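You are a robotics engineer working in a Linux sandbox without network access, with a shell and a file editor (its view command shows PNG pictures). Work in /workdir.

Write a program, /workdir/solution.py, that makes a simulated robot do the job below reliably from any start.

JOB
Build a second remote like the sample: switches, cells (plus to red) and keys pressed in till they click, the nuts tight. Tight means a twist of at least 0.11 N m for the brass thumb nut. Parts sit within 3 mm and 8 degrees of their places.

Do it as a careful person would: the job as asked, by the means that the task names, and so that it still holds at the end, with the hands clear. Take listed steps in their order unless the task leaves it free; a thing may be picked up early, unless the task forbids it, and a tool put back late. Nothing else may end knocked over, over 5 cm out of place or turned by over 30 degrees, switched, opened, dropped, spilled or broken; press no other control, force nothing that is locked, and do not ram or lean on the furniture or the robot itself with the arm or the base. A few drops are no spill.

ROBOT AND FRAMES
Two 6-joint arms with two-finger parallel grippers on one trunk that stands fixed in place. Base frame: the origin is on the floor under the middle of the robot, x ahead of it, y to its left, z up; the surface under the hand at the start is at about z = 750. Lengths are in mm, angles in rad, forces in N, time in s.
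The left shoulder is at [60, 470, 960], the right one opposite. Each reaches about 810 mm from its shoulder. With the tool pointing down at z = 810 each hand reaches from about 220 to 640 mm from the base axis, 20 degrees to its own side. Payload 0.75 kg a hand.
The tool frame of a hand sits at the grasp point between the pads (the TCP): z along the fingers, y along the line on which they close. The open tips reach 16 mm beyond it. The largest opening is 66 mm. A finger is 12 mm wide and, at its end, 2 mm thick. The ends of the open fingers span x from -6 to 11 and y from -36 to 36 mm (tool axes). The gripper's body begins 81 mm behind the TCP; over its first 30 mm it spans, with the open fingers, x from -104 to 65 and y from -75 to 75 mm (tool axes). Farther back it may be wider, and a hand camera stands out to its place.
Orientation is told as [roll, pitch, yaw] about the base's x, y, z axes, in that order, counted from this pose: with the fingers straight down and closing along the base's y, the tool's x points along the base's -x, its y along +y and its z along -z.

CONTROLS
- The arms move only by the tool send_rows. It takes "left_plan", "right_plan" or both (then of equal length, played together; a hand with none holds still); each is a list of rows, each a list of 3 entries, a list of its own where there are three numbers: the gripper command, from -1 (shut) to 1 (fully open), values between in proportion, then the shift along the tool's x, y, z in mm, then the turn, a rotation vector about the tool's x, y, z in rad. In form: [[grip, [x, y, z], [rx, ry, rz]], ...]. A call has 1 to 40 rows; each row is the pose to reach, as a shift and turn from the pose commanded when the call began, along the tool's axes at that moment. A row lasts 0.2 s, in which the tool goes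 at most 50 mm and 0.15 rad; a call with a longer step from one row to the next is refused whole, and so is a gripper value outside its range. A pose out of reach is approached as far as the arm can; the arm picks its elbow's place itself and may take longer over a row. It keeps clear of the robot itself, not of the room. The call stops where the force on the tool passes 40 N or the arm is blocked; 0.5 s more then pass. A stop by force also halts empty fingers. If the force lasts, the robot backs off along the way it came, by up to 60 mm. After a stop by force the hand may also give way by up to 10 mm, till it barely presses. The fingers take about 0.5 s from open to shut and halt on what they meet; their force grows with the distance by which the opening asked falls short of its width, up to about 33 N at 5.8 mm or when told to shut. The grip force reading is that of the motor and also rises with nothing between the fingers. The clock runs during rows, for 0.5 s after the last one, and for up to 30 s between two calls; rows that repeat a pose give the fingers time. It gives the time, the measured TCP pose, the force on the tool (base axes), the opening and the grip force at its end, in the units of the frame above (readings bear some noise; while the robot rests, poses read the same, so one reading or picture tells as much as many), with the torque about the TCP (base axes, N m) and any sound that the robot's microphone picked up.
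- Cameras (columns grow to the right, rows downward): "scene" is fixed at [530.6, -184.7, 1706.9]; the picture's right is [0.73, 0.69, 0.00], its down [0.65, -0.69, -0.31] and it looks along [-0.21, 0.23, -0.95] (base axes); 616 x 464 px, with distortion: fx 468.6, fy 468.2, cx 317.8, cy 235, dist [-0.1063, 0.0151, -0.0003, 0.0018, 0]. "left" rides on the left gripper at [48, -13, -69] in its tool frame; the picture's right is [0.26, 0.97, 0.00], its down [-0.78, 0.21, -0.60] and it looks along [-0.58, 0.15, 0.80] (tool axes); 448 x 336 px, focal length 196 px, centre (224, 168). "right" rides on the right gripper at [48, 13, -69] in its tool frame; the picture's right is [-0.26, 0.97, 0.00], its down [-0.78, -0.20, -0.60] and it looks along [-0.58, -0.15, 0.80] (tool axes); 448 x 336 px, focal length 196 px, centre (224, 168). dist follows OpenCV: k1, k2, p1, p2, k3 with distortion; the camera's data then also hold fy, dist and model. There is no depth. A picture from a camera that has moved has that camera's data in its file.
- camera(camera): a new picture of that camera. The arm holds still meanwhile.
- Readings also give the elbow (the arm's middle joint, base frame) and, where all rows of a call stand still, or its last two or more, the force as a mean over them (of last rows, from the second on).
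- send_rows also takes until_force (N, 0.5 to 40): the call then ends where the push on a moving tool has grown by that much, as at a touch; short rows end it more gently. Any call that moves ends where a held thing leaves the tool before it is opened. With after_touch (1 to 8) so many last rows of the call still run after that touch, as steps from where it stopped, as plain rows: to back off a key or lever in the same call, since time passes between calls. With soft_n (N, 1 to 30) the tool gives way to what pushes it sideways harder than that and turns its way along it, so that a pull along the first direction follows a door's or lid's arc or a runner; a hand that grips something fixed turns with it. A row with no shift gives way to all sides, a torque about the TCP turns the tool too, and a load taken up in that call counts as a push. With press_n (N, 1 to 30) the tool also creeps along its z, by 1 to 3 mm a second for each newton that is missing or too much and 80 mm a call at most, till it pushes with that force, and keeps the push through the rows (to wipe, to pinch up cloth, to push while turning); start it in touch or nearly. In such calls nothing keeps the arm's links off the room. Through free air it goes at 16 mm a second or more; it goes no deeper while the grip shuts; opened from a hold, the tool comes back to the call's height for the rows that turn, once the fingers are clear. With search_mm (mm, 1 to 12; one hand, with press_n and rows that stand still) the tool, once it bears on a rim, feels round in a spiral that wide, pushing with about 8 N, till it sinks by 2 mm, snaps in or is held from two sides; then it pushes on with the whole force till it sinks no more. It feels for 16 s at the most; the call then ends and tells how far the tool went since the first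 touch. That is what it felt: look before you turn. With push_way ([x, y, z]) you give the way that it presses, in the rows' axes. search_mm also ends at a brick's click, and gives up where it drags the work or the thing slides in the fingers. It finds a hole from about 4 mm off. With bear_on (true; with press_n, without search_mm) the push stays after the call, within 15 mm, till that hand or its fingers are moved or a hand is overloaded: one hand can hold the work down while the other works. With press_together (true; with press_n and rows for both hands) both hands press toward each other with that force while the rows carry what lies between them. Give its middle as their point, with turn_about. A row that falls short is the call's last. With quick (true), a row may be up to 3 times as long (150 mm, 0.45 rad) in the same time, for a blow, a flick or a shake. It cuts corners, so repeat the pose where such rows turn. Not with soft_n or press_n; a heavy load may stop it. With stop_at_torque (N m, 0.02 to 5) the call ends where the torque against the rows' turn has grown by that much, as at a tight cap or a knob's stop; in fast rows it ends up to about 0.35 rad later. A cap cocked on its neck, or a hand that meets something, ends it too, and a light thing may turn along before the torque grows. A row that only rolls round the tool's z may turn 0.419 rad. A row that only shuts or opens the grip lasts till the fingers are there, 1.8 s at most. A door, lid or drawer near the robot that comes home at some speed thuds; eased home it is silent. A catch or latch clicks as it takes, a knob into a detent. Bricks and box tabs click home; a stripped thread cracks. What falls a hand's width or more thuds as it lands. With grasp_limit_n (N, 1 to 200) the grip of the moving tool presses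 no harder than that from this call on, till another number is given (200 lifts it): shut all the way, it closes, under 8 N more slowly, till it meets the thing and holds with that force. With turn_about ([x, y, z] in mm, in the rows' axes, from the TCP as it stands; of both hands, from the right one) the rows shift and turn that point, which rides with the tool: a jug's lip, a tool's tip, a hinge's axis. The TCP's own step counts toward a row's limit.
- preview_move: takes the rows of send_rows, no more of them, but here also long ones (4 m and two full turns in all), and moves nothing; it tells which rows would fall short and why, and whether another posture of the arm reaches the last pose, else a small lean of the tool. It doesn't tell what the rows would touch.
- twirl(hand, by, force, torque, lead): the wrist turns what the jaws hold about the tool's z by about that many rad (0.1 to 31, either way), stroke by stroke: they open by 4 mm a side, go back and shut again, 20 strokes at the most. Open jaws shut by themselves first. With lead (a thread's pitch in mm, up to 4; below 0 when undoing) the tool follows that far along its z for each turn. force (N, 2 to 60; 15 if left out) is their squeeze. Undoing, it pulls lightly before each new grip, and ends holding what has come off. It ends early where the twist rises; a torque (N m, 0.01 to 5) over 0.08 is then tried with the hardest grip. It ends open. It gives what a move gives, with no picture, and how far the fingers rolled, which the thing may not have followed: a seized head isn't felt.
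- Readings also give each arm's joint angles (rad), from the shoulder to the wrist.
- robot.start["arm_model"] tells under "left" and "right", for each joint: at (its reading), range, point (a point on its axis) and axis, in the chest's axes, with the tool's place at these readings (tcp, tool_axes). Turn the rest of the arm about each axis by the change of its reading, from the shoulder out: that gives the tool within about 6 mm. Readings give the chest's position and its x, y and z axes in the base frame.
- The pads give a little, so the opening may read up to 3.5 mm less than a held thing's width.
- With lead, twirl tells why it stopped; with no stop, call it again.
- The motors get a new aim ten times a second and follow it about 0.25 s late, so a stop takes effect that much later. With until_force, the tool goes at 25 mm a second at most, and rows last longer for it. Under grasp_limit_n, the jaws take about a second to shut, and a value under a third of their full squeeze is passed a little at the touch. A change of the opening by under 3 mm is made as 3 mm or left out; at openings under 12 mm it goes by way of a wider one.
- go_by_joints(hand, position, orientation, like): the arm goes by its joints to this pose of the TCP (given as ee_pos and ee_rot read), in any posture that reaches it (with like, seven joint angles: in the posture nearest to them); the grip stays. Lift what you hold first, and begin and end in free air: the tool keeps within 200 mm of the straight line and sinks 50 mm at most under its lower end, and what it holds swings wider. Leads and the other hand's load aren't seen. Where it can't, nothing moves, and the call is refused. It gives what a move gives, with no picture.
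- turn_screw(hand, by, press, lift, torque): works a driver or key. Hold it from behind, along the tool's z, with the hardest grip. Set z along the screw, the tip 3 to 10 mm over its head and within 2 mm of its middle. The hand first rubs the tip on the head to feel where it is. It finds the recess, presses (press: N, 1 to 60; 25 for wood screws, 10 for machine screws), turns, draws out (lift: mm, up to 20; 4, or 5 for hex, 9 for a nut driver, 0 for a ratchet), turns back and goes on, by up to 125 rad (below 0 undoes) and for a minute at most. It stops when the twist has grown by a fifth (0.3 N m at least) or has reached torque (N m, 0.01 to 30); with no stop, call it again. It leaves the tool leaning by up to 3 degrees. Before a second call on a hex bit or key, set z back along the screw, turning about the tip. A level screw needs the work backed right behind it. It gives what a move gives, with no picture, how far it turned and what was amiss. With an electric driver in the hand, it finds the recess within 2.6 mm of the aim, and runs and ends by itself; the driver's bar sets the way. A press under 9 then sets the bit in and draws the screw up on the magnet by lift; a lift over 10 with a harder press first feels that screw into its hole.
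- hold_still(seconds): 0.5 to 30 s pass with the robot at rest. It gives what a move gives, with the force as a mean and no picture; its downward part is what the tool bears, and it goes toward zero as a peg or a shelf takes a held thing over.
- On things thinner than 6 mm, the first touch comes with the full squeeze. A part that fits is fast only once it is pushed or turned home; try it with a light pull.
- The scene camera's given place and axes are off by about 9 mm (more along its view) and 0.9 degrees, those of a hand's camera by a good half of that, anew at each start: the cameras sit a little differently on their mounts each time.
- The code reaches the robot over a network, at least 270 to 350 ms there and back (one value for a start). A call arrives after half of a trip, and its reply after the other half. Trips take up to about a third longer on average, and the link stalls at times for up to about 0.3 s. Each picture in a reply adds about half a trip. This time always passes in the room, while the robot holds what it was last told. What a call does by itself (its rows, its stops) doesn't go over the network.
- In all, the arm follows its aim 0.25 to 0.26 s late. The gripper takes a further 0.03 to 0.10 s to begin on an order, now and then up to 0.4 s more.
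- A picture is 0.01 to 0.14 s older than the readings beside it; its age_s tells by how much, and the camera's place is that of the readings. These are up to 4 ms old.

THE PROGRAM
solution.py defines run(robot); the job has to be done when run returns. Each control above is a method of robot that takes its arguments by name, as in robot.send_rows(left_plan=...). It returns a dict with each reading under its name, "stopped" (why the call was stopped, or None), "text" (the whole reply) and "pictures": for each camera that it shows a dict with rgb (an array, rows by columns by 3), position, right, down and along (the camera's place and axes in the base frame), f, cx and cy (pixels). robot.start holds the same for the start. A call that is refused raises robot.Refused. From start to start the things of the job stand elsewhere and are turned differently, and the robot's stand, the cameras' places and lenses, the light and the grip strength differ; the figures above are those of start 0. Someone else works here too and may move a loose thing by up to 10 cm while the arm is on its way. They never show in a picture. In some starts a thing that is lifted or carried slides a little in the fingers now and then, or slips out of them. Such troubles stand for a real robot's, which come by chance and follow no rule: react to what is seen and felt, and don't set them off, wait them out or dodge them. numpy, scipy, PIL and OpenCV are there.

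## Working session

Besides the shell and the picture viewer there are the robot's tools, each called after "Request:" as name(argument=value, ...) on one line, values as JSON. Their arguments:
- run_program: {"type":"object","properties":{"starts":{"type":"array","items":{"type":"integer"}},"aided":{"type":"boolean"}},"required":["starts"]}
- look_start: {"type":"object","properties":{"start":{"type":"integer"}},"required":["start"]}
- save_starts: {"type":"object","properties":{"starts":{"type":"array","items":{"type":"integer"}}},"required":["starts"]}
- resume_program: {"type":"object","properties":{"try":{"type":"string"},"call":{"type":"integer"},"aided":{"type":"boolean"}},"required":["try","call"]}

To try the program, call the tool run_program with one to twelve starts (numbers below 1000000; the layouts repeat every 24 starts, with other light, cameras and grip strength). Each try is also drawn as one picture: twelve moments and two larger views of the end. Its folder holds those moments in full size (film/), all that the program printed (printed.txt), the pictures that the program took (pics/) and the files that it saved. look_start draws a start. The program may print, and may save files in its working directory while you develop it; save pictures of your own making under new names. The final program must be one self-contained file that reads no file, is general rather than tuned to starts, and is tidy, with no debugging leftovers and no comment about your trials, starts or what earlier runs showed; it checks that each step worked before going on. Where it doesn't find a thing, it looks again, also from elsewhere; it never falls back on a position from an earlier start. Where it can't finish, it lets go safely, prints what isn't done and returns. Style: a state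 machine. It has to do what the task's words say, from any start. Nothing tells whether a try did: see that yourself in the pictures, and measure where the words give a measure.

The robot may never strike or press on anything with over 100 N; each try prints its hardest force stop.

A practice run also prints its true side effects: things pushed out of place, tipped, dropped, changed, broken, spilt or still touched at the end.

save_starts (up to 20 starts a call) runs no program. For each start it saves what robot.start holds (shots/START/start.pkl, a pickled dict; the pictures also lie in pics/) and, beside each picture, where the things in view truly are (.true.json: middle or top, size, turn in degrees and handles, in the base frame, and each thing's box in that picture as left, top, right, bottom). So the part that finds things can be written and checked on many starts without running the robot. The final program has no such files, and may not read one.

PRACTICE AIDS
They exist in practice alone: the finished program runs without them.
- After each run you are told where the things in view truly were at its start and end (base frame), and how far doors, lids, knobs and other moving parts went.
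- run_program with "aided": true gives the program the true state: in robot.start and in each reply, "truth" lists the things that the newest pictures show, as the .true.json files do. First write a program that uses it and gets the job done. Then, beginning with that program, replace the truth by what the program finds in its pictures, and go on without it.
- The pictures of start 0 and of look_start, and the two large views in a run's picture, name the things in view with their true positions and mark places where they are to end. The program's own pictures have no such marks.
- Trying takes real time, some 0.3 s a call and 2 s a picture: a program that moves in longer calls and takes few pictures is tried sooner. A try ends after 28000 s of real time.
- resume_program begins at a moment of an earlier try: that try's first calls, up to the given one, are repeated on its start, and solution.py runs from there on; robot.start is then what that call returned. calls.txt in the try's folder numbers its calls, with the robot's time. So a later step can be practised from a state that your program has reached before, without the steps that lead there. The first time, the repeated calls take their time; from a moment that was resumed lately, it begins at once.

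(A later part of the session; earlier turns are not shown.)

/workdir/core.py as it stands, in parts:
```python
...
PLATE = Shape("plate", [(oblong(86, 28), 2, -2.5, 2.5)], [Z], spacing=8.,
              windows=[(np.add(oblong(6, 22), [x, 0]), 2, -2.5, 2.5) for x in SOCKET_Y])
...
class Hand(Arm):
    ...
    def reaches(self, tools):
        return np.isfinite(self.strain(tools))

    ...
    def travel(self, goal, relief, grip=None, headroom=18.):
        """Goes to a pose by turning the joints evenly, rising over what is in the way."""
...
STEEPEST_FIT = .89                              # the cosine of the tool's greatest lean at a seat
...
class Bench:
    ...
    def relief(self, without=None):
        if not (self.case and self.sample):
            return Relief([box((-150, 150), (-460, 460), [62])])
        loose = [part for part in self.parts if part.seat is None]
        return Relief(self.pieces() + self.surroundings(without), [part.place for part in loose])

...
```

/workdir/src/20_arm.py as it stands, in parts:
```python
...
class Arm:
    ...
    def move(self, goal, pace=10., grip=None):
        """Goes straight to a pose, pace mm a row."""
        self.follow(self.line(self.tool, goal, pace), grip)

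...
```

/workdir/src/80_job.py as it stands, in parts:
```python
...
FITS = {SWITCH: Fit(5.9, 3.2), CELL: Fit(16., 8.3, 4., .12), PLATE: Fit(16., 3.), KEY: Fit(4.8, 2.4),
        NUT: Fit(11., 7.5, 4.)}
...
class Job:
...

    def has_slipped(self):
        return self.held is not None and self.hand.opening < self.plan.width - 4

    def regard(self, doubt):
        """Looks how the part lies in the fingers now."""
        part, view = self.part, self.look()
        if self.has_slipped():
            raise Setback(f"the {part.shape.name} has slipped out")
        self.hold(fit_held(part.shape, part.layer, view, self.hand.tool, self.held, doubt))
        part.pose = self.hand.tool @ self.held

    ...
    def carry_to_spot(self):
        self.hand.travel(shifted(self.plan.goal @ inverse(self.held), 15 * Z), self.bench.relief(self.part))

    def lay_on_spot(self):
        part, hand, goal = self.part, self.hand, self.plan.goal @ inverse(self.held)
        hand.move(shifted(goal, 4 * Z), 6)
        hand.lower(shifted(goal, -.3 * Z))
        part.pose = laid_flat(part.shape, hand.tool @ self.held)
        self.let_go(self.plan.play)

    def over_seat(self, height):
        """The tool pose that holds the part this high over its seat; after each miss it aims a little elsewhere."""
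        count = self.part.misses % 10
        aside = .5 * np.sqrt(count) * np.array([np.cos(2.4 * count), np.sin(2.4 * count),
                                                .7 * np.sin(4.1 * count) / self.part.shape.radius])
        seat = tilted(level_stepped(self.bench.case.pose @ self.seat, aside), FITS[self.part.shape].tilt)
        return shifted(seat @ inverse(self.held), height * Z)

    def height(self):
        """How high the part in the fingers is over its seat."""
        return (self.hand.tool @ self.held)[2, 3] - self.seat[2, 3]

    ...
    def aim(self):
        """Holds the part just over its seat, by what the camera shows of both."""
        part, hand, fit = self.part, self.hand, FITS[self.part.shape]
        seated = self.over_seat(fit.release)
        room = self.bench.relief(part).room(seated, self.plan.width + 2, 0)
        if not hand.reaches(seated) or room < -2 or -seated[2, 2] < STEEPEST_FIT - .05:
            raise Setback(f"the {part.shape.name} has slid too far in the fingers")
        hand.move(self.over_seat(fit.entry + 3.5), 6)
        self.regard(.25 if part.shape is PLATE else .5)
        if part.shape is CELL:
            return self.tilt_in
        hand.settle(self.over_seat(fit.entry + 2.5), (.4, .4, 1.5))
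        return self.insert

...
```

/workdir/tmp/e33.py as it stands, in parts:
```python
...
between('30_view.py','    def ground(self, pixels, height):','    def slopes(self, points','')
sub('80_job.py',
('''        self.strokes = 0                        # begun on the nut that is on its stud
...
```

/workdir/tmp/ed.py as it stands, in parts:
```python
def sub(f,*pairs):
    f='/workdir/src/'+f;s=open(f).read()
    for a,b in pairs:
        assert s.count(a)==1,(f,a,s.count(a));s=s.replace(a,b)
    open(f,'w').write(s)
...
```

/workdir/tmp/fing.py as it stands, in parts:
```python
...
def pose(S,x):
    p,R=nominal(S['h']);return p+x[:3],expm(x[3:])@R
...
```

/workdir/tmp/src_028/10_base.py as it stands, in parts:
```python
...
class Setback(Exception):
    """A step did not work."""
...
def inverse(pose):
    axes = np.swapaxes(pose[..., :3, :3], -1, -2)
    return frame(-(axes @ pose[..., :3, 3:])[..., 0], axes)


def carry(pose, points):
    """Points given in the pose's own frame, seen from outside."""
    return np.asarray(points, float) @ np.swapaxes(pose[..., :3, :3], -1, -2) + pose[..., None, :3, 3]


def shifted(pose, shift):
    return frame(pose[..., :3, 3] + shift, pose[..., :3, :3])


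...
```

```bash
cd /workdir && cp -r src tmp/src_029 && cd tmp && cat > e50.py <<'EOF'
from ed import *
sub('80_job.py',
('''    def has_slipped(self):
''','''    def room(self, tool):
        """By how much the hand, with the part in its fingers, could sink from this pose."""
        return self.bench.relief(self.part).room(tool, self.plan.width + 2, 0)

    def can_go(self, tool):
        return self.hand.reaches(tool) and self.room(tool) > -2

    def has_slipped(self):
'''),
('''        self.hand.travel(shifted(self.plan.goal @ inverse(self.held), 15 * Z), self.bench.relief(self.part))
''','''        tool = self.plan.goal @ inverse(self.held)
        self.hand.travel(shifted(tool, (15 - min(self.room(tool), 0)) * Z), self.bench.relief(self.part))
'''),
('''        part, hand, goal = self.part, self.hand, self.plan.goal @ inverse(self.held)
        hand.move(shifted(goal, 4 * Z), 6)
''','''        part, hand, goal = self.part, self.hand, self.plan.goal @ inverse(self.held)
        if not self.can_go(goal):               # the part has slid in the fingers, and goes down as it hangs
            feet = carry(np.array([hand.tool @ self.held, self.plan.goal]), part.shape.corners)[..., 2].min(1)
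            goal = shifted(hand.tool, -min(feet[0] - feet[1], self.room(hand.tool) + 1) * Z)
        hand.move(shifted(goal, 4 * Z), 6)
'''),
('''        seated = self.over_seat(fit.release)
        room = self.bench.relief(part).room(seated, self.plan.width + 2, 0)
        if not hand.reaches(seated) or room < -2 or -seated[2, 2] < STEEPEST_FIT - .05:
            raise Setback(f"the {part.shape.name} has slid too far in the fingers")
        hand.move(self.over_seat(fit.entry + 3.5), 6)
        self.regard(.25 if part.shape is PLATE else .5)
''','''        self.check_grip()
        hand.move(self.over_seat(fit.entry + 3.5), 6)
        self.regard(.25 if part.shape is PLATE else .5)
        self.check_grip()
'''),
('''    def height(self):
''','''    def check_grip(self):
        """Makes sure that the part can go into its seat as it lies in the fingers."""
        seated = self.over_seat(FITS[self.part.shape].release)
        if not self.can_go(seated) or -seated[2, 2] < STEEPEST_FIT - .05:
            raise Setback(f"the {self.part.shape.name} has slid too far in the fingers")

    def height(self):
'''))
EOF
python3 e50.py && cd .. && python3 build.py && python3 -c "import core" && cat src/20_arm.py src/10_base.py
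```

```text
# ---------------------------------------------------------------------------- the arms

POINT_DOWN = np.diag([-1., 1., -1.])
JOINT_LOW = np.array([-1.6, -1.2, .45, -2.0, .35, -2.9])
JOINT_HIGH = np.array([2.0, 1.17, 2.9, 2.0, 2.1, 2.9])
UPPER_ARM, FOREARM, HAND = np.array([59.55, 0, 300]), 300., 200.
TIP = np.array([4.8, 0, 16])                    # middle of the finger tips, in the tool frame
WIDEST = 66.
STIFFNESS = np.array([43, 265, 227, 100, 100, 30]) * 1000.     # of the joints, in N mm per rad


def shoulder(side):
    return np.array([60., 470. * side, 960.])


def chain(side, joints):
    """The joints' points and axes and the tool's pose, in the base frame."""
    turns = spin(np.array([-side * Z, Y, Y, -side * Z, Y, -side * Z]) * joints[:, None])
    links = list(itertools.accumulate(turns, np.matmul))
    elbow = shoulder(side) + links[1] @ UPPER_ARM
    wrist = elbow + FOREARM * links[2][:, 2]
    points = np.array([shoulder(side)] * 2 + [elbow] + [wrist] * 3)
    axes = np.array([-side * Z, links[1][:, 1], links[2][:, 1],
                     -side * links[3][:, 2], links[4][:, 1], -side * links[5][:, 2]])
    return points, axes, frame(wrist + HAND * links[5][:, 2], links[5])


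def jacobian(side, joints):
    points, axes, tool = chain(side, joints)
    return np.vstack([np.cross(axes, tool[:3, 3] - points).T, axes.T])


def joints_at(side, tool):
    """The joint angles for tool poses in the base frame; a stretched elbow where out of reach."""
    wrist = tool[..., :3, 3] - HAND * tool[..., :3, 2] - shoulder(side)
    upper, crook = np.linalg.norm(UPPER_ARM), np.arctan2(UPPER_ARM[0], UPPER_ARM[2])
    bend = np.arccos(np.clip(((wrist ** 2).sum(-1) - upper ** 2 - FOREARM ** 2) / (2 * upper * FOREARM), -1, 1))
    heading = np.arctan2(wrist[..., 1], wrist[..., 0])
    lean = (np.arctan2(np.hypot(wrist[..., 0], wrist[..., 1]), wrist[..., 2]) - crook
            - np.arctan2(FOREARM * np.sin(bend), upper + FOREARM * np.cos(bend)))
    rest = spin(-(lean + bend + crook)[..., None] * Y) @ spin(-heading[..., None] * Z) @ tool[..., :3, :3]
    return np.stack([-side * heading, lean, bend + crook,
                     -side * np.arctan2(rest[..., 1, 2], rest[..., 0, 2]),
                     np.arccos(np.clip(rest[..., 2, 2], -1, 1)),
                     -side * np.arctan2(rest[..., 2, 1], -rest[..., 2, 0])], -1)


def friction_band(side, joints):
    """Where each joint rests from its command: the middle and half the width of that band."""
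    lever = -jacobian(side, joints)[2] / 500
    middle = np.array([0, 26.2 * lever[1], 6.2, 15.9 * lever[3], 13.5 * lever[4], -1])
    half = np.array([3., 6.5 + 14.5 * lever[1], 7.5, 2., 4., 2.5])
    return middle / 1000, half / 1000


class Calibration:
    """A Kalman filter for where the tool truly is on the board, given the joints as read.

    Its state: the board's place and turn in the base frame (4), each joint's offset, sag and
    gain (18), and a remainder that holds only near the posture of the last picture (6).
    """
    REMAINDER = spread(.7, .003)

    def __init__(self, side, board):
        self.side = side
        self.state = np.r_[board, np.zeros(24)]
        board_doubt, joint_doubt = [15, 25, 3, .025], np.r_[[.02] * 3, [.05] * 3, [.01] * 6, [.005] * 6]
        self.covariance = np.diag(np.r_[board_doubt, joint_doubt, np.sqrt(np.diag(self.REMAINDER))] ** 2)
        self.posture = np.full(6, 9.)

    @property
    def board(self):
        return frame(self.state[:3], spin(self.state[3] * Z))

    def terms(self, joints):
        points, axes, tool = chain(self.side, joints)
        lever = np.cross(axes, points - tool[:3, 3] + 110 * tool[:3, 2])[:, 2] / 300
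        return np.hstack([np.eye(6), np.diag(lever), np.diag(joints - [.7, 0, 1.7, 0, 1.2, 0])])

    def nearness(self, joints):
        return np.exp(-((joints - self.posture) ** 2).sum() / .3)

    def tool(self, joints):
        true_joints = joints + self.terms(joints) @ self.state[4:22]
        pose = inverse(self.board) @ chain(self.side, true_joints)[2]
        return stepped(pose, self.nearness(joints) * self.state[22:])

    def rough_joints(self, tool):
        return joints_at(self.side, self.board @ tool) - self.state[4:10]

    def joints(self, tool):
        aim = joints = self.rough_joints(tool)
        for _ in range(3):
            miss = aim - self.rough_joints(self.tool(joints))
            joints = joints + (miss + np.pi) % (2 * np.pi) - np.pi
        return joints

    def expect(self, joints):
        """The tool's pose and its covariance, before a picture is taken."""
        near = self.nearness(joints)
        fade = np.r_[np.ones(22), np.full(6, near)]
        self.state *= fade
        self.covariance *= np.outer(fade, fade)
        self.covariance[22:, 22:] += (1 - near ** 2) * self.REMAINDER + spread(.2, .001)
        self.posture = joints
        tool = self.tool(joints)
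        to_board = np.kron(np.eye(2), self.board[:3, :3].T)
        self.slopes = np.c_[-to_board[:, :3], -np.r_[np.cross(Z, tool[:3, 3]), Z],
                            to_board @ jacobian(self.side, joints) @ self.terms(joints), np.eye(6)]
        return tool, self.slopes @ self.covariance @ self.slopes.T

    def learn(self, step, covariance):
        """Takes in what the picture made of the expected pose."""
        expected = self.slopes @ self.covariance @ self.slopes.T
        gain = self.covariance @ self.slopes.T @ np.linalg.inv(expected)
        self.state += gain @ step
        self.covariance -= gain @ (expected - covariance) @ gain.T


class Arm:
    """Moves one arm, allowing for the sag and the friction of its joints."""

    def __init__(self, robot, name):
        self.robot, self.name = robot, name
        self.side = 1 if name == "left" else -1
        self.calibration = None
        self.grip = WIDEST
        self.heard = ""
        self.load = np.zeros((0, 3))            # the corners of the part that it holds, in the tool frame
        self.take_in(robot.start)
        self.reset_command()
        along = unit(np.array([-.577, .153 * self.side, .802]))
        down = unit(np.cross(along, [.258 * self.side, .966, 0]))
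        self.mount = frame([47.8, -12.7 * self.side, -69.6], np.c_[np.cross(down, along), down, along])

    def take_in(self, reply):
        self.reply = reply
        self.heard += str(reply.get("heard", ""))
        axes = Rotation.from_euler("xyz", reply[self.name + "_ee_rot"]).as_matrix() @ POINT_DOWN
        self.joints = joints_at(self.side, frame(reply[self.name + "_ee_pos"], axes))
        self.opening, self.squeeze = reply[self.name + "_grip_width"], reply[self.name + "_grasp_force"]
        self.force = np.array(reply.get(self.name + "_mean force", reply[self.name + "_ft_force"]))
        self.twist = -axes[:, 2] @ reply[self.name + "_ft_torque"]      # N m against a turn about the tool's z

    @property
    def tool(self):
        return self.calibration.tool(self.joints)

    @property
    def clicked(self):
        """Whether the part that it took last has clicked in, and has not been pulled out again."""
        return self.heard.rfind("snap") > self.heard.rfind("pop")

    def send(self, commands, grips=None, **options):
        """Plays joint commands, one a row, with more rows put in where a step is too long."""
        poses, openings = [], []
        for joints, grip in zip(commands, np.broadcast_to(self.grip if grips is None else grips, len(commands))):
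            last = poses[-1] if poses else self.command
            step = step_between(last, chain(self.side, joints)[2])
            only_rolls = np.linalg.norm(np.r_[step[:3], np.cross(step[3:], last[:3, 2])]) < 1e-6
            most_turn = .41 if only_rolls else .148
            count = 1 + int(max(np.linalg.norm(step[:3]) / 49, np.linalg.norm(step[3:]) / most_turn))
            poses += [stepped(last, step * (k + 1) / count) for k in range(count)]
            openings += [grip] * count
        for first in range(0, len(poses), 40):
            relative = inverse(self.command) @ np.array(poses[first:first + 40])
            rows = [[float(2 * grip / WIDEST - 1), pose[:3, 3].tolist(), spin_of(pose[:3, :3]).tolist()]
                    for pose, grip in zip(relative, openings[first:])]
            self.take_in(self.robot.send_rows(**{self.name + "_plan": rows}, **options))
            self.command, self.grip = poses[first + len(rows) - 1], openings[first + len(rows) - 1]
            if self.reply["stopped"]:
                self.reset_command()
                if "now the measured one" in self.reply["stopped"]:
                    self.command = chain(self.side, self.joints)[2]
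                raise Setback(f"the {self.name} arm was {self.reply['stopped']}")
            if "out of reach" in self.reply["text"]:
                self.reset_command()

    def reset_command(self, share=1.):
        """Shifts the pose believed to be commanded toward the one that the joints' rest points to."""
        resting = chain(self.side, self.joints - friction_band(self.side, self.joints)[0])[2]
        self.command = resting if share == 1 else stepped(self.command, share * step_between(self.command, resting))
        self.trust = 1 if share == 1 else self.trust + 1

    def follow(self, path, grip=None):
        """Draws the joints along a path through free air."""
        self.send(self.leading(path), grip)
        self.reset_command(max(1 / (self.trust + .5), .25))

    def leading(self, path):
        """The commands that draw the joints along a path and then leave them at rest there."""
        commands, lead = [], np.zeros(6)
        for before, joints in zip([self.joints] + list(path), path):
            middle, half = friction_band(self.side, joints)
            lead = np.clip(lead + (joints - before) / .0015, -1, 1)
            commands.append(joints - middle + lead * half)
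        return commands + [commands[-1]] * 2 + [path[-1] - middle]

    def line(self, start, goal, pace):
        step = step_between(start, goal)
        count = 1 + int(max(np.linalg.norm(step[:3]) / pace, np.linalg.norm(step[3:]) / .1))
        return [self.calibration.joints(stepped(start, step * (k + 1) / count)) for k in range(count)]

    def move(self, goal, pace=10., grip=None):
        """Goes straight to a pose, pace mm a row."""
        self.follow(self.line(self.tool, goal, pace), grip)

    def miss(self, goal):
        """How far the load, or else the finger tips, are along each axis from where they would be at the goal."""
        points = self.load if len(self.load) else [TIP]
        return np.abs(carry(goal, points) - carry(self.tool, points)).max(0)

    def settle(self, goal, tolerance):
        """Goes to the pose again till it is near enough, asking a little less each time."""
        for attempt in range(6):
            if (self.miss(goal) < np.multiply(tolerance, 1 + .2 * attempt)).all():
                break
            self.move(goal)

    def set_grip(self, opening, rows=1, **options):
        self.send([joints_at(self.side, self.command)] * rows, opening, **options)

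    def lower(self, *goals, pace=2.):
        """Goes straight from pose to pose; what is in the way is pressed lightly, as the joints are soft."""
        self.send(self.leading([joints for start, goal in zip((self.tool,) + goals, goals)
                                for joints in self.line(start, goal, pace)])[:-1])

    def tip_slopes(self):
        """The finger tips' step for a turn of each joint."""
        slopes = np.kron(np.eye(2), self.calibration.board[:3, :3].T) @ jacobian(self.side, self.joints)
        slopes[:3] += np.cross(slopes[3:].T, self.tool[:3, :3] @ TIP).T
        return slopes

    def pressing(self, force):
        """The command with which the tips press straight down where they are."""
        middle, half = friction_band(self.side, self.joints)
        levers = -self.tip_slopes()[2]
        return self.joints - middle + levers * force / STIFFNESS + .7 * half * np.clip(levers * force / 300, -1, 1)

    def press(self, force, aside=(0, 0)):
        self.send([self.pressing(force) + np.linalg.solve(self.tip_slopes(), np.r_[aside, 0, 0, 0, 0])] * 2)

    def relax(self):
        """Takes all push off the joints, and brings the tool back down if it springs up."""
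        pressed = self.tool
        self.send([self.pressing(0)])
        if self.tool[2, 3] > pressed[2, 3] + 4:
            self.reset_command()
            self.lower(shifted(pressed, 2 * Z))

    def roll(self, turn, pace):
        """Turns the wrist alone, clockwise as seen from behind, pace rad a row at the most."""
        turns = np.linspace(0, turn, 2 + int(abs(turn) / pace))[1:]
        self.send(joints_at(self.side, self.command) - np.outer(turns, self.side * np.eye(6)[5]))
"""Builds a second remote like the sample.

Lengths are in mm, angles in rad and forces in N. Poses are 4 x 4 matrices in the frame of the
project board: the origin is the middle of its top, y runs along it and z points up. A step is a
small change of a pose: a shift, then a turn about the pose's own origin, both in board axes.
"""
import itertools
from collections import Counter

import cv2
import numpy as np
from scipy.linalg import block_diag
from scipy.spatial import ConvexHull
from scipy.spatial.transform import Rotation


# ---------------------------------------------------------------------------- geometry

X, Y, Z = np.eye(3)


class Setback(Exception):
    """A step did not work."""


def unit(vector):
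    return vector / (np.linalg.norm(vector, axis=-1, keepdims=True) + 1e-12)


def spin(vector):
    """The rotation matrices of rotation vectors."""
    vector = np.array(vector, float)
    return Rotation.from_rotvec(vector.reshape(-1, 3)).as_matrix().reshape(vector.shape + (3,))


def spin_of(axes):
    return Rotation.from_matrix(axes).as_rotvec()


def frame(position=(0, 0, 0), axes=np.eye(3)):
    position, axes = np.asarray(position, float), np.asarray(axes, float)
    pose = np.zeros(np.broadcast_shapes(position.shape[:-1], axes.shape[:-2]) + (4, 4))
    pose[..., :3, :3], pose[..., :3, 3], pose[..., 3, 3] = axes, position, 1
    return pose


def inverse(pose):
    axes = np.swapaxes(pose[..., :3, :3], -1, -2)
    return frame(-(axes @ pose[..., :3, 3:])[..., 0], axes)


def carry(pose, points):
    """Points given in the pose's own frame, seen from outside."""
    return np.asarray(points, float) @ np.swapaxes(pose[..., :3, :3], -1, -2) + pose[..., None, :3, 3]


def shifted(pose, shift):
    return frame(pose[..., :3, 3] + shift, pose[..., :3, :3])


def stepped(pose, step):
    return frame(pose[:3, 3] + step[:3], spin(step[3:]) @ pose[:3, :3])


def step_between(start, end):
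    return np.r_[end[:3, 3] - start[:3, 3], spin_of(end[:3, :3] @ start[:3, :3].T)]


def spread(shift, turn):
    """The covariance of a step with these standard deviations."""
    return np.diag(np.r_[np.ones(3) * shift, np.ones(3) * turn] ** 2)


def box(x, y, z):
    return np.array(list(itertools.product(x, y, z)), float)


def drum(radius, low, high, sides=20):
    """The corners of a round piece about the z axis."""
    angles = np.arange(sides) * 2 * np.pi / sides
    return np.array([(radius * np.cos(a), radius * np.sin(a), z) for z in (low, high) for a in angles])


def robust_solve(slopes, offsets, weights, prior, prior_step, scales):
    """The step that best explains the offsets (px), ignoring strays, and its covariance."""
    known = np.linalg.inv(prior)
    step = np.zeros(len(prior))
    for scale in scales:
        trust = weights / (1 + ((offsets - slopes @ step) / scale) ** 2) ** 2 / np.maximum(scale, .6) ** 2
        covariance = np.linalg.inv(slopes.T @ (slopes * trust[:, None]) + known)
        step = covariance @ (slopes.T @ (trust * offsets) + known @ prior_step)
    return step, covariance
```

```bash
cd /workdir && cat src/75_bench.py src/90_run.py; cat exp/drive.py exp/cfg.py
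```

```text
# ---------------------------------------------------------------------------- what stands on the bench

def place_at(x, y, z, turn=0.):
    return frame([x, y, z], spin(turn * Z))


SWITCH_SEATS = [place_at(x, y, CASE_FLOOR + 8) for y in SOCKET_Y for x in SOCKET_X]
CELL_SEATS = [place_at(HOLDER_X, y + .9, CASE_FLOOR + 7.6, -np.pi / 2) for y in HOLDER_Y]
PLATE_SEAT = place_at(PLATE_X, 0, POST_TOP + 2.5, np.pi / 2)
KEY_SEATS = [place_at(PLATE_X, y, POST_TOP + 9) for y in SOCKET_Y]
NUT_SEATS = [place_at(PLATE_X, y, POST_TOP + 12.3) for y in POST_Y]
POSTS = np.array([place_at(PLATE_X, y, POST_TOP - 7) for y in POST_Y])
CASE_PIECES = ([box((-55, 55), (-92, 92), [CASE_FLOOR])] + CASE_WALLS
               + [box((x - 16, x + 16), (y - 7, y + 7), [SOCKET_RIM]) for x in SOCKET_X for y in SOCKET_Y]
               + [corners * [1.8, 1, 1] - [.8 * HOLDER_X, 0, 0] for corners, _ in CASE_LABELS]
               + [drum(radius, 0, top) + [PLATE_X, y, 0]
                  for y in POST_Y for radius, top in ((6.5, POST_TOP), (4, STUD_TOP))])
SAMPLE_PIECES = [box((-57, 57), (-94, 94), [26]), box((-14, 46), (-90, 90), [50])]
# What a part lies on or between at first, in its own frame.
PROPS = {PLATE: [box((x - 5, x + 5), (-35, 35), [-2.5]) for x in (-33, 33)],
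         CELL: [box((-16, 16), (y - 2, y + 2), [-3.1]) for y in (-9.2, 9.2)]}
SURE = .65                                      # the likeness above which a find is no mere shadow
BENCH_SPOTS = box(np.linspace(-135, 140, 12), np.linspace(-445, 420, 36), [0])


class Part:
    def __init__(self, shape, colour, pose):
        self.shape, self.colour, self.pose = shape, colour, pose
        self.layer = LAYERS[colour]
        self.seat = None                        # its pose in the case, once it is fitted
        self.setbacks = self.misses = 0
        self.doubt = 0.                         # above 0 while it may be a mere shadow
        self.polarity = 0.                      # for a cell: how clearly its plus end is known to lie toward +x

    @property
    def place(self):
        return self.pose[:3, 3]

    @property
    def corners(self):
        return carry(self.pose, self.shape.corners)

    @property
    def at_brink(self):
        """Whether it lies off the board toward the table's edge, and is still worth a try."""
        return self.place[0] < -BOARD[0] and not self.doubt and self.setbacks < 2

    def orient(self, views):
        """Turns a cell's pose the right way round; its ends can be told apart only off the case."""
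        pose = levelled(self.pose, self.pose[:3, 0])
        evidence = self.polarity + plus_evidence(views, pose) * (pose[2, 3] < CASE_FLOOR)
        self.pose, self.polarity = levelled(pose, np.copysign(1, evidence) * pose[:3, 0]), min(abs(evidence), 1.5)

    def covers(self, place):
        return (np.abs(carry(inverse(self.pose), [place])[0]) < self.shape.corners.max(0) + 2).all()

    def likeness(self, views):
        return mean_likeness(self.shape, self.layer, views, self.pose[None])[0]


def spots_round(place):
    """The spots to which a part may have rolled or been moved."""
    spots = np.r_[place[:2], 0] + box(*[np.arange(-125, 126, 25)] * 2, [0])
    return spots[(np.linalg.norm(spots[:, :2] - place[:2], axis=1) < 130) & (spots[:, 0] > BENCH_SPOTS[:, 0].min())]


def plain_background(view, case):
    """The pixels in which the clear plate lies before the board or before a switch, not before the case."""
    plain = ~hull_mask(view.project(carry(case, CASE_BASE * 1.03)), view.free.shape)
    for seat in SWITCH_SEATS:
        plain |= hull_mask(view.project(carry(case @ seat, box((-13, 13), (-4, 4), (0, 7.5)))), view.free.shape)
    return plain


class Mosaic:
    """The bench from straight above, pieced together from views; it keeps track of what is accounted for."""
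    CELL, LOW, HIGH = 2., np.array([-150, -560]), np.array([220, 560])

    def __init__(self, views, ground):
        cells = np.moveaxis(np.mgrid[self.LOW[0]:self.HIGH[0]:self.CELL, self.LOW[1]:self.HIGH[1]:self.CELL], 0, -1)
        self.points = np.dstack([cells, blurred(np.float32(ground(np.dstack([cells, cells[..., 0]]))), 4) + 6])
        at_end = np.abs(np.abs(cells[..., 1]) - BOARD[1]) < 14
        stack = []
        for view in views:
            pixels = view.project(self.points)
            seen = view.shows(pixels) & (np.linalg.norm(self.points - view.position, axis=-1) < 290)
            seen = cv2.erode(np.uint8(seen), np.ones((5, 5))) > 0
            across, along = np.abs(np.gradient(blurred(view.sample(view.layer("shade"), pixels), .5)))
            edges = np.minimum(np.where(at_end, across * (np.abs(cells[..., 0]) < BOARD[0] - 10), along), .16) * seen
            spots = cv2.dilate(np.clip(np.maximum(view.layer("rivet"), view.layer("button")), 0, 1), np.ones((11, 11)))
            detail = blurred(np.float32(edges), 2.6) / .07 + view.sample(spots, pixels)
            layers = np.dstack([view.sample(view.rgb / view.white, pixels), detail])
            stack.append(np.float16(np.where(seen[..., None], layers, 99)))
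            view.layers.clear()
        stack = np.sort(stack, 0)
        count = (stack[..., :1] < 99).sum(0, keepdims=True)
        middle = sum(np.take_along_axis(stack, index // 2, 0)[0] for index in (np.maximum(count - 1, 0), count)) / 2
        self.seen = count[0, ..., 0] > 0
        self.colours, self.detail = np.float32(middle[..., :3]), np.float32(middle[..., 3])
        self.open = np.uint8(self.seen)

    def close(self, corners, margin):
        """Takes the ground under a convex piece for accounted for."""
        hull = cv2.convexHull(np.int32((corners[:, :2] - self.LOW) / self.CELL + .5)[:, ::-1].copy())
        cv2.fillConvexPoly(self.open, hull, 0)
        cv2.polylines(self.open, [hull], True, 0, int(2 * margin / self.CELL + 1))

    def mask(self, colour):
        return np.float32(is_colour(self.colours, colour) & (self.open > 0))

    def oblong(self, half):
        """The pose of the best pale green oblong of this size, or None."""
        pattern = oblong_pattern(np.array(half), self.CELL)
        size = int(np.hypot(*pattern.shape)) | 1
        evidence = self.mask("pale green") + .6 * sum(self.mask(colour) for colour in KEY_COLOURS[:3] + ("orange",))
        best = .3 * pattern[pattern > 0].sum(), None
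        for turn in range(0, 180, 2):
            warp = cv2.getRotationMatrix2D((np.array(pattern.shape[::-1]) - 1) / 2, turn, 1)
            warp[:, 2] += (size - np.array(pattern.shape[::-1])) / 2
            turned = cv2.warpAffine(pattern, warp, (size, size))
            scores = cv2.filter2D(evidence, -1, turned, borderType=cv2.BORDER_CONSTANT)
            _, score, _, (column, row) = cv2.minMaxLoc(scores)
            if score > best[0]:
                best = score, place_at(*self.points[row, column, :2], 0, np.radians(turn))
        return best[1]

    def blob(self, colour, handicap):
        """The middle of the best patch of this colour, or None."""
        evidence = self.mask(colour)
        if colour == "black":
            evidence *= np.minimum(self.detail + terrain(self.points) / -TABLE * .5, 1.5) / 1.2
        _, height, _, (column, row) = cv2.minMaxLoc(blurred(evidence, 3) * self.open * (1 - handicap))
        return self.points[row, column] if height > .3 else None


def fit_case(views, pose):
    """Fits a case to the views, either way round; None if its labels do not show."""
    fits = []
    for turn in (0, np.pi):
        fitted = pose @ place_at(0, 0, 0, turn)
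        for margin in (6, 4, 2, 2):
            rows = np.vstack([case_marks(view, fitted, [CASE_BASE], fitted[:3, 3], margin) for view in views])[:, 6:]
            step, _ = robust_solve(rows[:, :3], rows[:, 3], rows[:, 4], np.diag([25, 25, .01]), np.zeros(3), (3, 2, 1))
            fitted = level_stepped(fitted, step)
        fits.append(fitted)
    return next((Case(pose) for pose in fits if label_share(views, pose) > .6), None)


def key_order(views, case):
    """The colours of the keys on a case, and how well they show."""
    tops = [carry(case.pose @ seat, box(np.arange(-18, 19, 4), (-3, 0, 3), [6])) for seat in KEY_SEATS]
    shares = [{colour: colour_share(views_of(views, top.mean(0), 10) or views, top, colour) for colour in KEY_COLOURS}
              for top in tops]
    return max(((order, np.mean([share[colour] for share, colour in zip(shares, order)]))
                for order in itertools.permutations(KEY_COLOURS)), key=lambda fit: fit[1])


class Bench:
    """What is known of the case, the sample and the parts."""

    def __init__(self):
        self.case = self.sample = self.order = None
        self.parts, self.clutter = [], []
        self.haunts = []                        # where parts that are missing were last seen
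        self.leniency = 0.                      # how much less of a likeness will do, while a part stays missing

    def lose(self, part):
        if part in self.parts:
            self.parts.remove(part)
            self.haunts += [] if part.doubt else [part.place]

    def knows(self, find, but=None):
        """Whether a find lies where a known part does."""
        return any(part.covers(find.place) or find.covers(part.place) for part in self.parts if part is not but)

    def remoteness(self, points):
        """A handicap for what lies well off the board, among things that are no part of the job."""
        off_board = (np.abs(points[..., :2] - [10, 0]) - BOARD - 30).max(-1)
        off_haunts = [np.maximum(np.linalg.norm((points - haunt)[..., :2], axis=-1) - 100, 7) for haunt in self.haunts]
        return np.clip(np.min([off_board] + off_haunts, 0) / 50, 0, .45)

    def pieces(self):
        """The pieces of the case and of what is fitted to it."""
        fitted = [part for part in self.parts if part.seat is not None]
        for part in fitted:
            part.pose = self.case.pose @ part.seat
        return [carry(self.case.pose, piece) for piece in CASE_PIECES if self.case] + [part.corners for part in fitted]

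    def relief(self, without=None):
        if not (self.case and self.sample):
            return Relief([box((-150, 150), (-460, 460), [62])])
        loose = [part for part in self.parts if part.seat is None]
        return Relief(self.pieces() + self.surroundings(without), [part.place for part in loose])

    def surroundings(self, without=None):
        """The pieces of all that stands round the case."""
        return (self.clutter + [carry(self.sample.pose, piece) for piece in SAMPLE_PIECES]
                + [part.corners for part in self.parts if part.seat is None and part is not without])

    def stands(self):
        """The poses on the board to which the case can be drawn without meeting anything, and how far off they are."""
        shifts = box(np.arange(-48, 49, 4), np.arange(-72, 73, 4), [0])
        base = carry(self.case.pose, box(np.linspace(-55, 55, 12), np.linspace(-92, 92, 20), [0]))
        relief = Relief(self.surroundings())
        blocked = [(np.abs(relief.gaps(base + share * shifts[:, None], 4)) > .5).sum(1) for share in (0, .5, 1)]
        shifts = shifts[np.maximum(blocked[1], blocked[2]) <= blocked[0]]
        return shifted(self.case.pose, shifts), np.linalg.norm(shifts, axis=1)

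    def identify(self, shapes, colour, views, place):
        """The part of any of these shapes that best fits the views round a place, and its likeness."""
        finds = []
        for shape in sorted(shapes, key=lambda shape: shape.radius):
            if not finds or finds[-1][1] < .9:
                finds.append(self.match(shape, colour, views, place, shape.radius * (.7 if colour == "black" else .45)))
        return max(finds, key=lambda find: find[1])

    def match(self, shape, colour, views, place, span):
        """The part of this kind that best fits the views within a span of a place, and its likeness."""
        ground = Relief(self.pieces()).under if self.case.lies_under(place, 5) else terrain
        pose, score = match(shape, LAYERS[colour], views, place, span, ground)
        if shape is PLATE:                      # it goes on the way round that it lies
            pose = pose @ frame(axes=spin(np.pi * Z * (pose[:3, 0] @ self.case.pose[:3, 1] < 0)))
            pose = pose @ frame(axes=spin(np.pi * X * (pose[2, 2] < 0)))
        return Part(shape, colour, pose), score

    def find_cases(self, views):
        """Finds the case and the sample anew, unless the views agree with where they were."""
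        known = [case for case in (self.case, self.sample)
                 if case and not case.lost and not label_share(views, case.pose) < .55]
        mosaic = Mosaic(views, terrain)
        for case in known:
            mosaic.close(carry(case.pose, CASE_BASE), 2)
        for _ in range(4):
            if len(known) == 2 or (pose := mosaic.oblong(CASE_BASE.max(0)[:2])) is None:
                break
            mosaic.close(carry(pose, CASE_BASE), 2)
            if found := fit_case(views, pose):
                order, share = key_order(views, found)
                if self.case in known or (self.sample not in known and share > .4):
                    self.sample, self.order = found, self.order or order
                else:
                    found.solids = self.case.solids if self.case else found.solids
                    self.case = found
                known.append(found)
        if not (self.case and self.sample) or self.case.lost:
            raise Setback("the case and the sample are not both in sight")

    def take_stock(self, views, kinds, at_work):
        """Finds the case, the sample and the loose parts of these kinds (shape, colour) that the views show."""
        self.find_cases(views)
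        mosaic = Mosaic(views, Relief(self.pieces()).under)
        mosaic.close(carry(self.sample.pose, CASE_BASE), 12)
        for part in list(self.parts):
            near = views_of(views, part.place, 15)
            if part.seat is None and part is not at_work and len(near) > 1 and (part.doubt or part.likeness(near) < .3):
                self.lose(part)
            else:
                mosaic.close(part.corners, 4)
        loose = [(part.shape, part.colour) for part in self.parts if part.seat is None and not part.doubt]
        missing = Counter(kinds) - Counter(loose)
        for colour in sorted({colour for _, colour in missing}, key=lambda colour: (colour == "black", colour)):
            shapes = {shape for shape, of in kinds if of == colour}
            finds = self.candidates(views, mosaic, colour, shapes, sum(missing[shape, colour] for shape in shapes))
            for part, score in sorted(finds, key=lambda find: -find[1]):
                part.doubt = max(SURE - score, 0) * (colour == "black")
                wanted = any(missing[shape, colour] > 0 for shape in (shapes if part.doubt else [part.shape]))
                if wanted and score > .4 - self.leniency and not self.knows(part):
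                    missing[part.shape, colour] -= not part.doubt
                    if part.shape is CELL:
                        part.pose = levelled(part.pose, part.pose[:3, 0])
                    self.parts.append(part)
                    self.clutter += [carry(laid_flat(part.shape, part.pose), prop)
                                     for prop in PROPS.get(part.shape, [])]
        if not +missing:
            self.haunts = []

    def candidates(self, views, mosaic, colour, shapes, count):
        """Finds (part, likeness) among the patches of this colour, till so many of them are sure."""
        if colour == "pale green":
            opened = mosaic.open.copy()
            mosaic.close(carry(self.case.pose, CASE_BASE), 2)
            pose, mosaic.open = mosaic.oblong(PLATE.corners.max(0)[:2]), opened
            if pose is not None and (near := views_of(views, pose[:3, 3], 60)):
                yield self.match(PLATE, colour, near, pose[:3, 3], 3)
            return
        handicap = self.remoteness(mosaic.points)
        for _ in range(26):
            if count == 0 or (place := mosaic.blob(colour, handicap)) is None:
                return
            mosaic.close(place + drum(5, 0, 0), 3)
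            if near := views_of(views, place, 15):
                part, score = self.identify(shapes, colour, near, place)
                score -= self.remoteness(part.place) + .25 / len(near) ** 2
                if score > SURE - .1 and not self.knows(part):
                    mosaic.close(part.corners, 5)
                    count -= score > SURE
                yield part, score


def run(robot):
    Job(robot).run()
import pickle, traceback, time, io, copy
np.set_printoptions(precision=2, suppress=True, linewidth=200)
class Spy:
    """Logs every call."""
    def __init__(s, robot):
        s._r = robot; s.start = robot.start; s.Refused = robot.Refused; s.log = [('start', {}, robot.start)]; s.n = 0
    def __getattr__(s, name):
        f = getattr(s._r, name)
        def g(**kw):
            r = f(**kw); s.n += 1; q = dict(r)
            if q.get('pictures'): q['pictures'] = {k: dict(p, rgb=cv2.imencode('.png', p['rgb'], [cv2.IMWRITE_PNG_COMPRESSION, 1])[1]) for k, p in q['pictures'].items()}
            s.log.append((name, kw, q)); return r
        return g
    def note(s, tag, data): s.log.append(('note', tag, data))
CONST = {'SWITCH': SWITCH, 'KEY': KEY, 'NUT': NUT, 'CELL': CELL, 'PLATE': PLATE}
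def freeze(job):
    class P(pickle.Pickler):
        def persistent_id(s, o):
            if isinstance(o, Spy): return 'robot'
            if isinstance(o, Shape): return o.name.upper()
            if isinstance(o, type) and o.__name__ in globals() and o.__module__ == Job.__module__: return 'class ' + o.__name__
    views, job.views = job.views, []
    f = io.BytesIO(); P(f).dump(job); job.views = views; return f.getvalue()
def thaw(data, robot, names=None):
    names = names or globals()
    class U(pickle.Unpickler):
        def persistent_load(s, k): return robot if k == 'robot' else names[k.split()[-1]]
    return U(io.BytesIO(data)).load()
def watch(robot):
    place = Hand.place
    def logged(h, shot, case=None, *a):
        before = h.calibration.tool(shot[1]); cb = case and case.pose
        v = place(h, shot, case, *a); job = robot.job; p = job.part
        idx = max(i for i, e in enumerate(robot.log) if e[0] == 'camera' and h.name in e[2]['pictures'] and np.allclose(e[2]['pictures'][h.name]['position'], shot[0]['position']))
        robot.note('look', dict(tag=robot.state, hand=h.name, idx=idx, opening=shot[2], pose=v.pose, mount=h.mount, case=case and case.pose, cb=cb, marks=(v.board_marks, v.case_marks), step=step_between(before, h.calibration.tool(shot[1])), part=p and (p.shape.name, p.layer, p.pose), held=job.held, n=robot.n))
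        return v
    Hand.place = logged
_print = print
def run(robot):
    spy = Spy(robot); watch(spy)
    def say(*a, **k):
        if str(a[0]).startswith('Setback'): spy.note('setback', a[0][11:]); a = (f'[{spy.n}]', a[0][11:150])
        _print(*a, **k)
    globals()['print'] = say
    try:
        if RESUME:
            name, call = RESUME
            if callable(name): name = name(robot)
            st = [c for c in pickle.load(open(f'/workdir/runs/{name}/states.pkl', 'rb')) if c[0] <= call][-1]
            assert st[0] == call, st[:2]
            job = thaw(st[2], spy); state = getattr(job, st[1]); spy.n = call
        else:
            job = Job(spy); state = job.set_up
        spy.job = job; states = []
        state = globals().get('patch', lambda j, s: s)(job, state)
        while state:
            spy.state = state.__name__
            states.append((spy.n, state.__name__, freeze(job))); spy.note('state', (spy.n, state.__name__))
            if STOP(job, state.__name__, len(states)): break
            state = job.step(state)
    except Exception: print(traceback.format_exc()[-1200:])
    finally:
        pickle.dump(spy.log, open('log.pkl', 'wb')); pickle.dump(states, open('states.pkl', 'wb'))
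RESUME = None
def STOP(job, state, n): return job.setbacks > 5
RESUME = None
def STOP(job, state, n): return job.setbacks > 11 or n > 600
```

```bash
cd /workdir && for r in runs/029_*; do echo $r; cat $r/printed.txt; done; cat tmp/st.py; cat tmp/calls.py; cat tmp/sh.py
```

```text
runs/029_start1008
[724] take: the key is no longer under the fingers
The remote is built; its nuts held 0.17 N m and 0.19 N m
runs/029_start1009
[442] insert: the switch does not go in
The remote is built; its nuts held 0.20 N m and 0.21 N m
runs/029_start1010
[469] poke: the cell does not click in
[499] tilt_in: the cell does not go in
[654] aim: the plate has slid too far in the fingers
The remote is built; its nuts held 0.21 N m and 0.20 N m
runs/029_start1019
[630] aim: the key has slid too far in the fingers
[758] make_room: no hand can take and fit the blue key
The remote is built; its nuts held 0.19 N m and 0.20 N m
runs/029_start1021
The remote is built; its nuts held 0.22 N m and 0.17 N m
runs/029_start1026
[578] poke: the cell does not click in
The remote is built; its nuts held 0.19 N m and 0.20 N m
runs/029_start1027
[99] put_down: the right arm was stopped in row 10 (right hand): the force on the tool passed its limit at 40 N (the readings are from after the
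[593] poke: the cell does not click in
[632] poke: the cell does not click in
[675] poke: the cell does not click in
[899] insert: the key does not go in
[932] aim: the key has slid too far in the fingers
[956] aim: the key has slid too far in the fingers
The remote is built; its nuts held 0.31 N m and 0.24 N m
runs/029_start1031
[608] poke: the cell does not click in
The remote is built; its nuts held 0.21 N m and 0.20 N m
# st.py RUN : state list
from dv import *
L=load(sys.argv[1]);a=int(sys.argv[2]) if sys.argv[2:] else 0;b=int(sys.argv[3]) if sys.argv[3:] else 1e9;o=[];n=0
for k,t,d in L:
    if k=='note' and t=='state':
        n=d[0]
        if a<=n<=b:o.append(('\n' if d[1]=='choose' else '')+f'{d[0]}:{d[1]}')
    if k=='note' and t=='setback' and a<=n<=b:o.append(f'<{d[:60]}>')
print(' '.join(o))
from dv import *
# calls.py RUN a b : replies of calls a..b
L=load(sys.argv[1]);n=0;a,b=int(sys.argv[2]),int(sys.argv[3]);S=states(sys.argv[1])
j=thaw([s for s in S if s[0]<=a][-1][2]);h=j.hand;k=h.name
for e in L[1:]:
    if e[0]=='note':
        if a<=n<=b and e[1] in('state','setback'): print('   ',e[2])
        continue
    n+=1
    if a<=n<=b and e[0]!='camera':
        r=e[2];k=next((x[:-5] for x in e[1] if x.endswith('_plan')),k);h=j.hands[k=='right'];h.take_in(r);rows=e[1].get(k+'_plan',[])
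        print(n,k[0],len(rows),'tip',carry(h.tool,[TIP])[0],'open %.1f grip %.0f'%(h.opening,r[k+'_grasp_force']),'asked',rows and round((rows[-1][0]+1)*33,1),'F',h.force,'tw %.2f'%h.twist,r.get('heard',''),r['stopped'] or '')
# sh.py RUN k cols a b [crop] [nodraw] : looks between calls a and b
from dv import *
L=load(sys.argv[1]);k=float(sys.argv[2]);cols=int(sys.argv[3]);a,b=int(sys.argv[4]),int(sys.argv[5]);ims=[];lab=[]
opt=sys.argv[6:];tags=[o for o in opt if o not in('nodraw',) and not o.isdigit()];cr=[int(o) for o in opt if o.isdigit()]
for v in looks(L,lambda d:a<=d['n']<=b and (not tags or d['tag'] in tags)):
    im=big(v,k,.75);d=v.d
    P=d['part'] and (v.tool@d['held'] if d['held'] is not None else d['part'][2])
    if 'nodraw' not in opt:
        if d['case'] is not None: draw_case(im,v,d['case'],k)
        if d['part']: draw_shape(im,v,SHAPES[d['part'][0]],P,k)
    if cr and d['part']: im=crop(im,v.project(P[:3,3]),k,cr[0],cr[-1])
    ims.append(im);lab.append(f"{d['n']} {d['tag']} {d['hand'][0]} {d['marks'][0]} {d['marks'][1]}")
mosaic(ims,cols,'tmp/a.png',labels=lab)
```

```bash
cd /workdir && python3 tmp/st.py runs/029_start1027 520 760; python3 tmp/calls.py runs/029_start1027 565 700; python3 tmp/st.py runs/029_start1026 520 660; python3 tmp/calls.py runs/029_start1026 545 625
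```

```text
Traceback (most recent call last):
  File "/workdir/tmp/st.py", line 3, in <module>
    L=load(sys.argv[1]);a=int(sys.argv[2]) if sys.argv[2:] else 0;b=int(sys.argv[3]) if sys.argv[3:] else 1e9;o=[];n=0
  File "/workdir/tmp/dv.py", line 8, in load
    def load(run): return pickle.load(open(rdir(run)+'/log.pkl','rb'))
                                           ~~~~^^^^^
  File "/workdir/tmp/dv.py", line 7, in rdir
    def rdir(run): return sorted(glob.glob(f'/workdir/runs/{run}*'))[0] if not glob.glob(f'/workdir/runs/{run}') else f'/workdir/runs/{run}'
                          ~~~~~~~~~~~~~~~~~~~~~~~~~~~~~~~~~~~~~~~~~~^^^
IndexError: list index out of range
Traceback (most recent call last):
  File "/workdir/tmp/calls.py", line 3, in <module>
    L=load(sys.argv[1]);n=0;a,b=int(sys.argv[2]),int(sys.argv[3]);S=states(sys.argv[1])
  File "/workdir/tmp/dv.py", line 8, in load
    def load(run): return pickle.load(open(rdir(run)+'/log.pkl','rb'))
                                           ~~~~^^^^^
  File "/workdir/tmp/dv.py", line 7, in rdir
    def rdir(run): return sorted(glob.glob(f'/workdir/runs/{run}*'))[0] if not glob.glob(f'/workdir/runs/{run}') else f'/workdir/runs/{run}'
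                          ~~~~~~~~~~~~~~~~~~~~~~~~~~~~~~~~~~~~~~~~~~^^^
IndexError: list index out of range
Traceback (most recent call last):
  File "/workdir/tmp/st.py", line 3, in <module>
    L=load(sys.argv[1]);a=int(sys.argv[2]) if sys.argv[2:] else 0;b=int(sys.argv[3]) if sys.argv[3:] else 1e9;o=[];n=0
  File "/workdir/tmp/dv.py", line 8, in load
    def load(run): return pickle.load(open(rdir(run)+'/log.pkl','rb'))
                                           ~~~~^^^^^
  File "/workdir/tmp/dv.py", line 7, in rdir
    def rdir(run): return sorted(glob.glob(f'/workdir/runs/{run}*'))[0] if not glob.glob(f'/workdir/runs/{run}') else f'/workdir/runs/{run}'
                          ~~~~~~~~~~~~~~~~~~~~~~~~~~~~~~~~~~~~~~~~~~^^^
IndexError: list index out of range
Traceback (most recent call last):
  File "/workdir/tmp/calls.py", line 3, in <module>
    L=load(sys.argv[1]);n=0;a,b=int(sys.argv[2]),int(sys.argv[3]);S=states(sys.argv[1])
  File "/workdir/tmp/dv.py", line 8, in load
    def load(run): return pickle.load(open(rdir(run)+'/log.pkl','rb'))
                                           ~~~~^^^^^
  File "/workdir/tmp/dv.py", line 7, in rdir
    def rdir(run): return sorted(glob.glob(f'/workdir/runs/{run}*'))[0] if not glob.glob(f'/workdir/runs/{run}') else f'/workdir/runs/{run}'
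                          ~~~~~~~~~~~~~~~~~~~~~~~~~~~~~~~~~~~~~~~~~~^^^
IndexError: list index out of range
```

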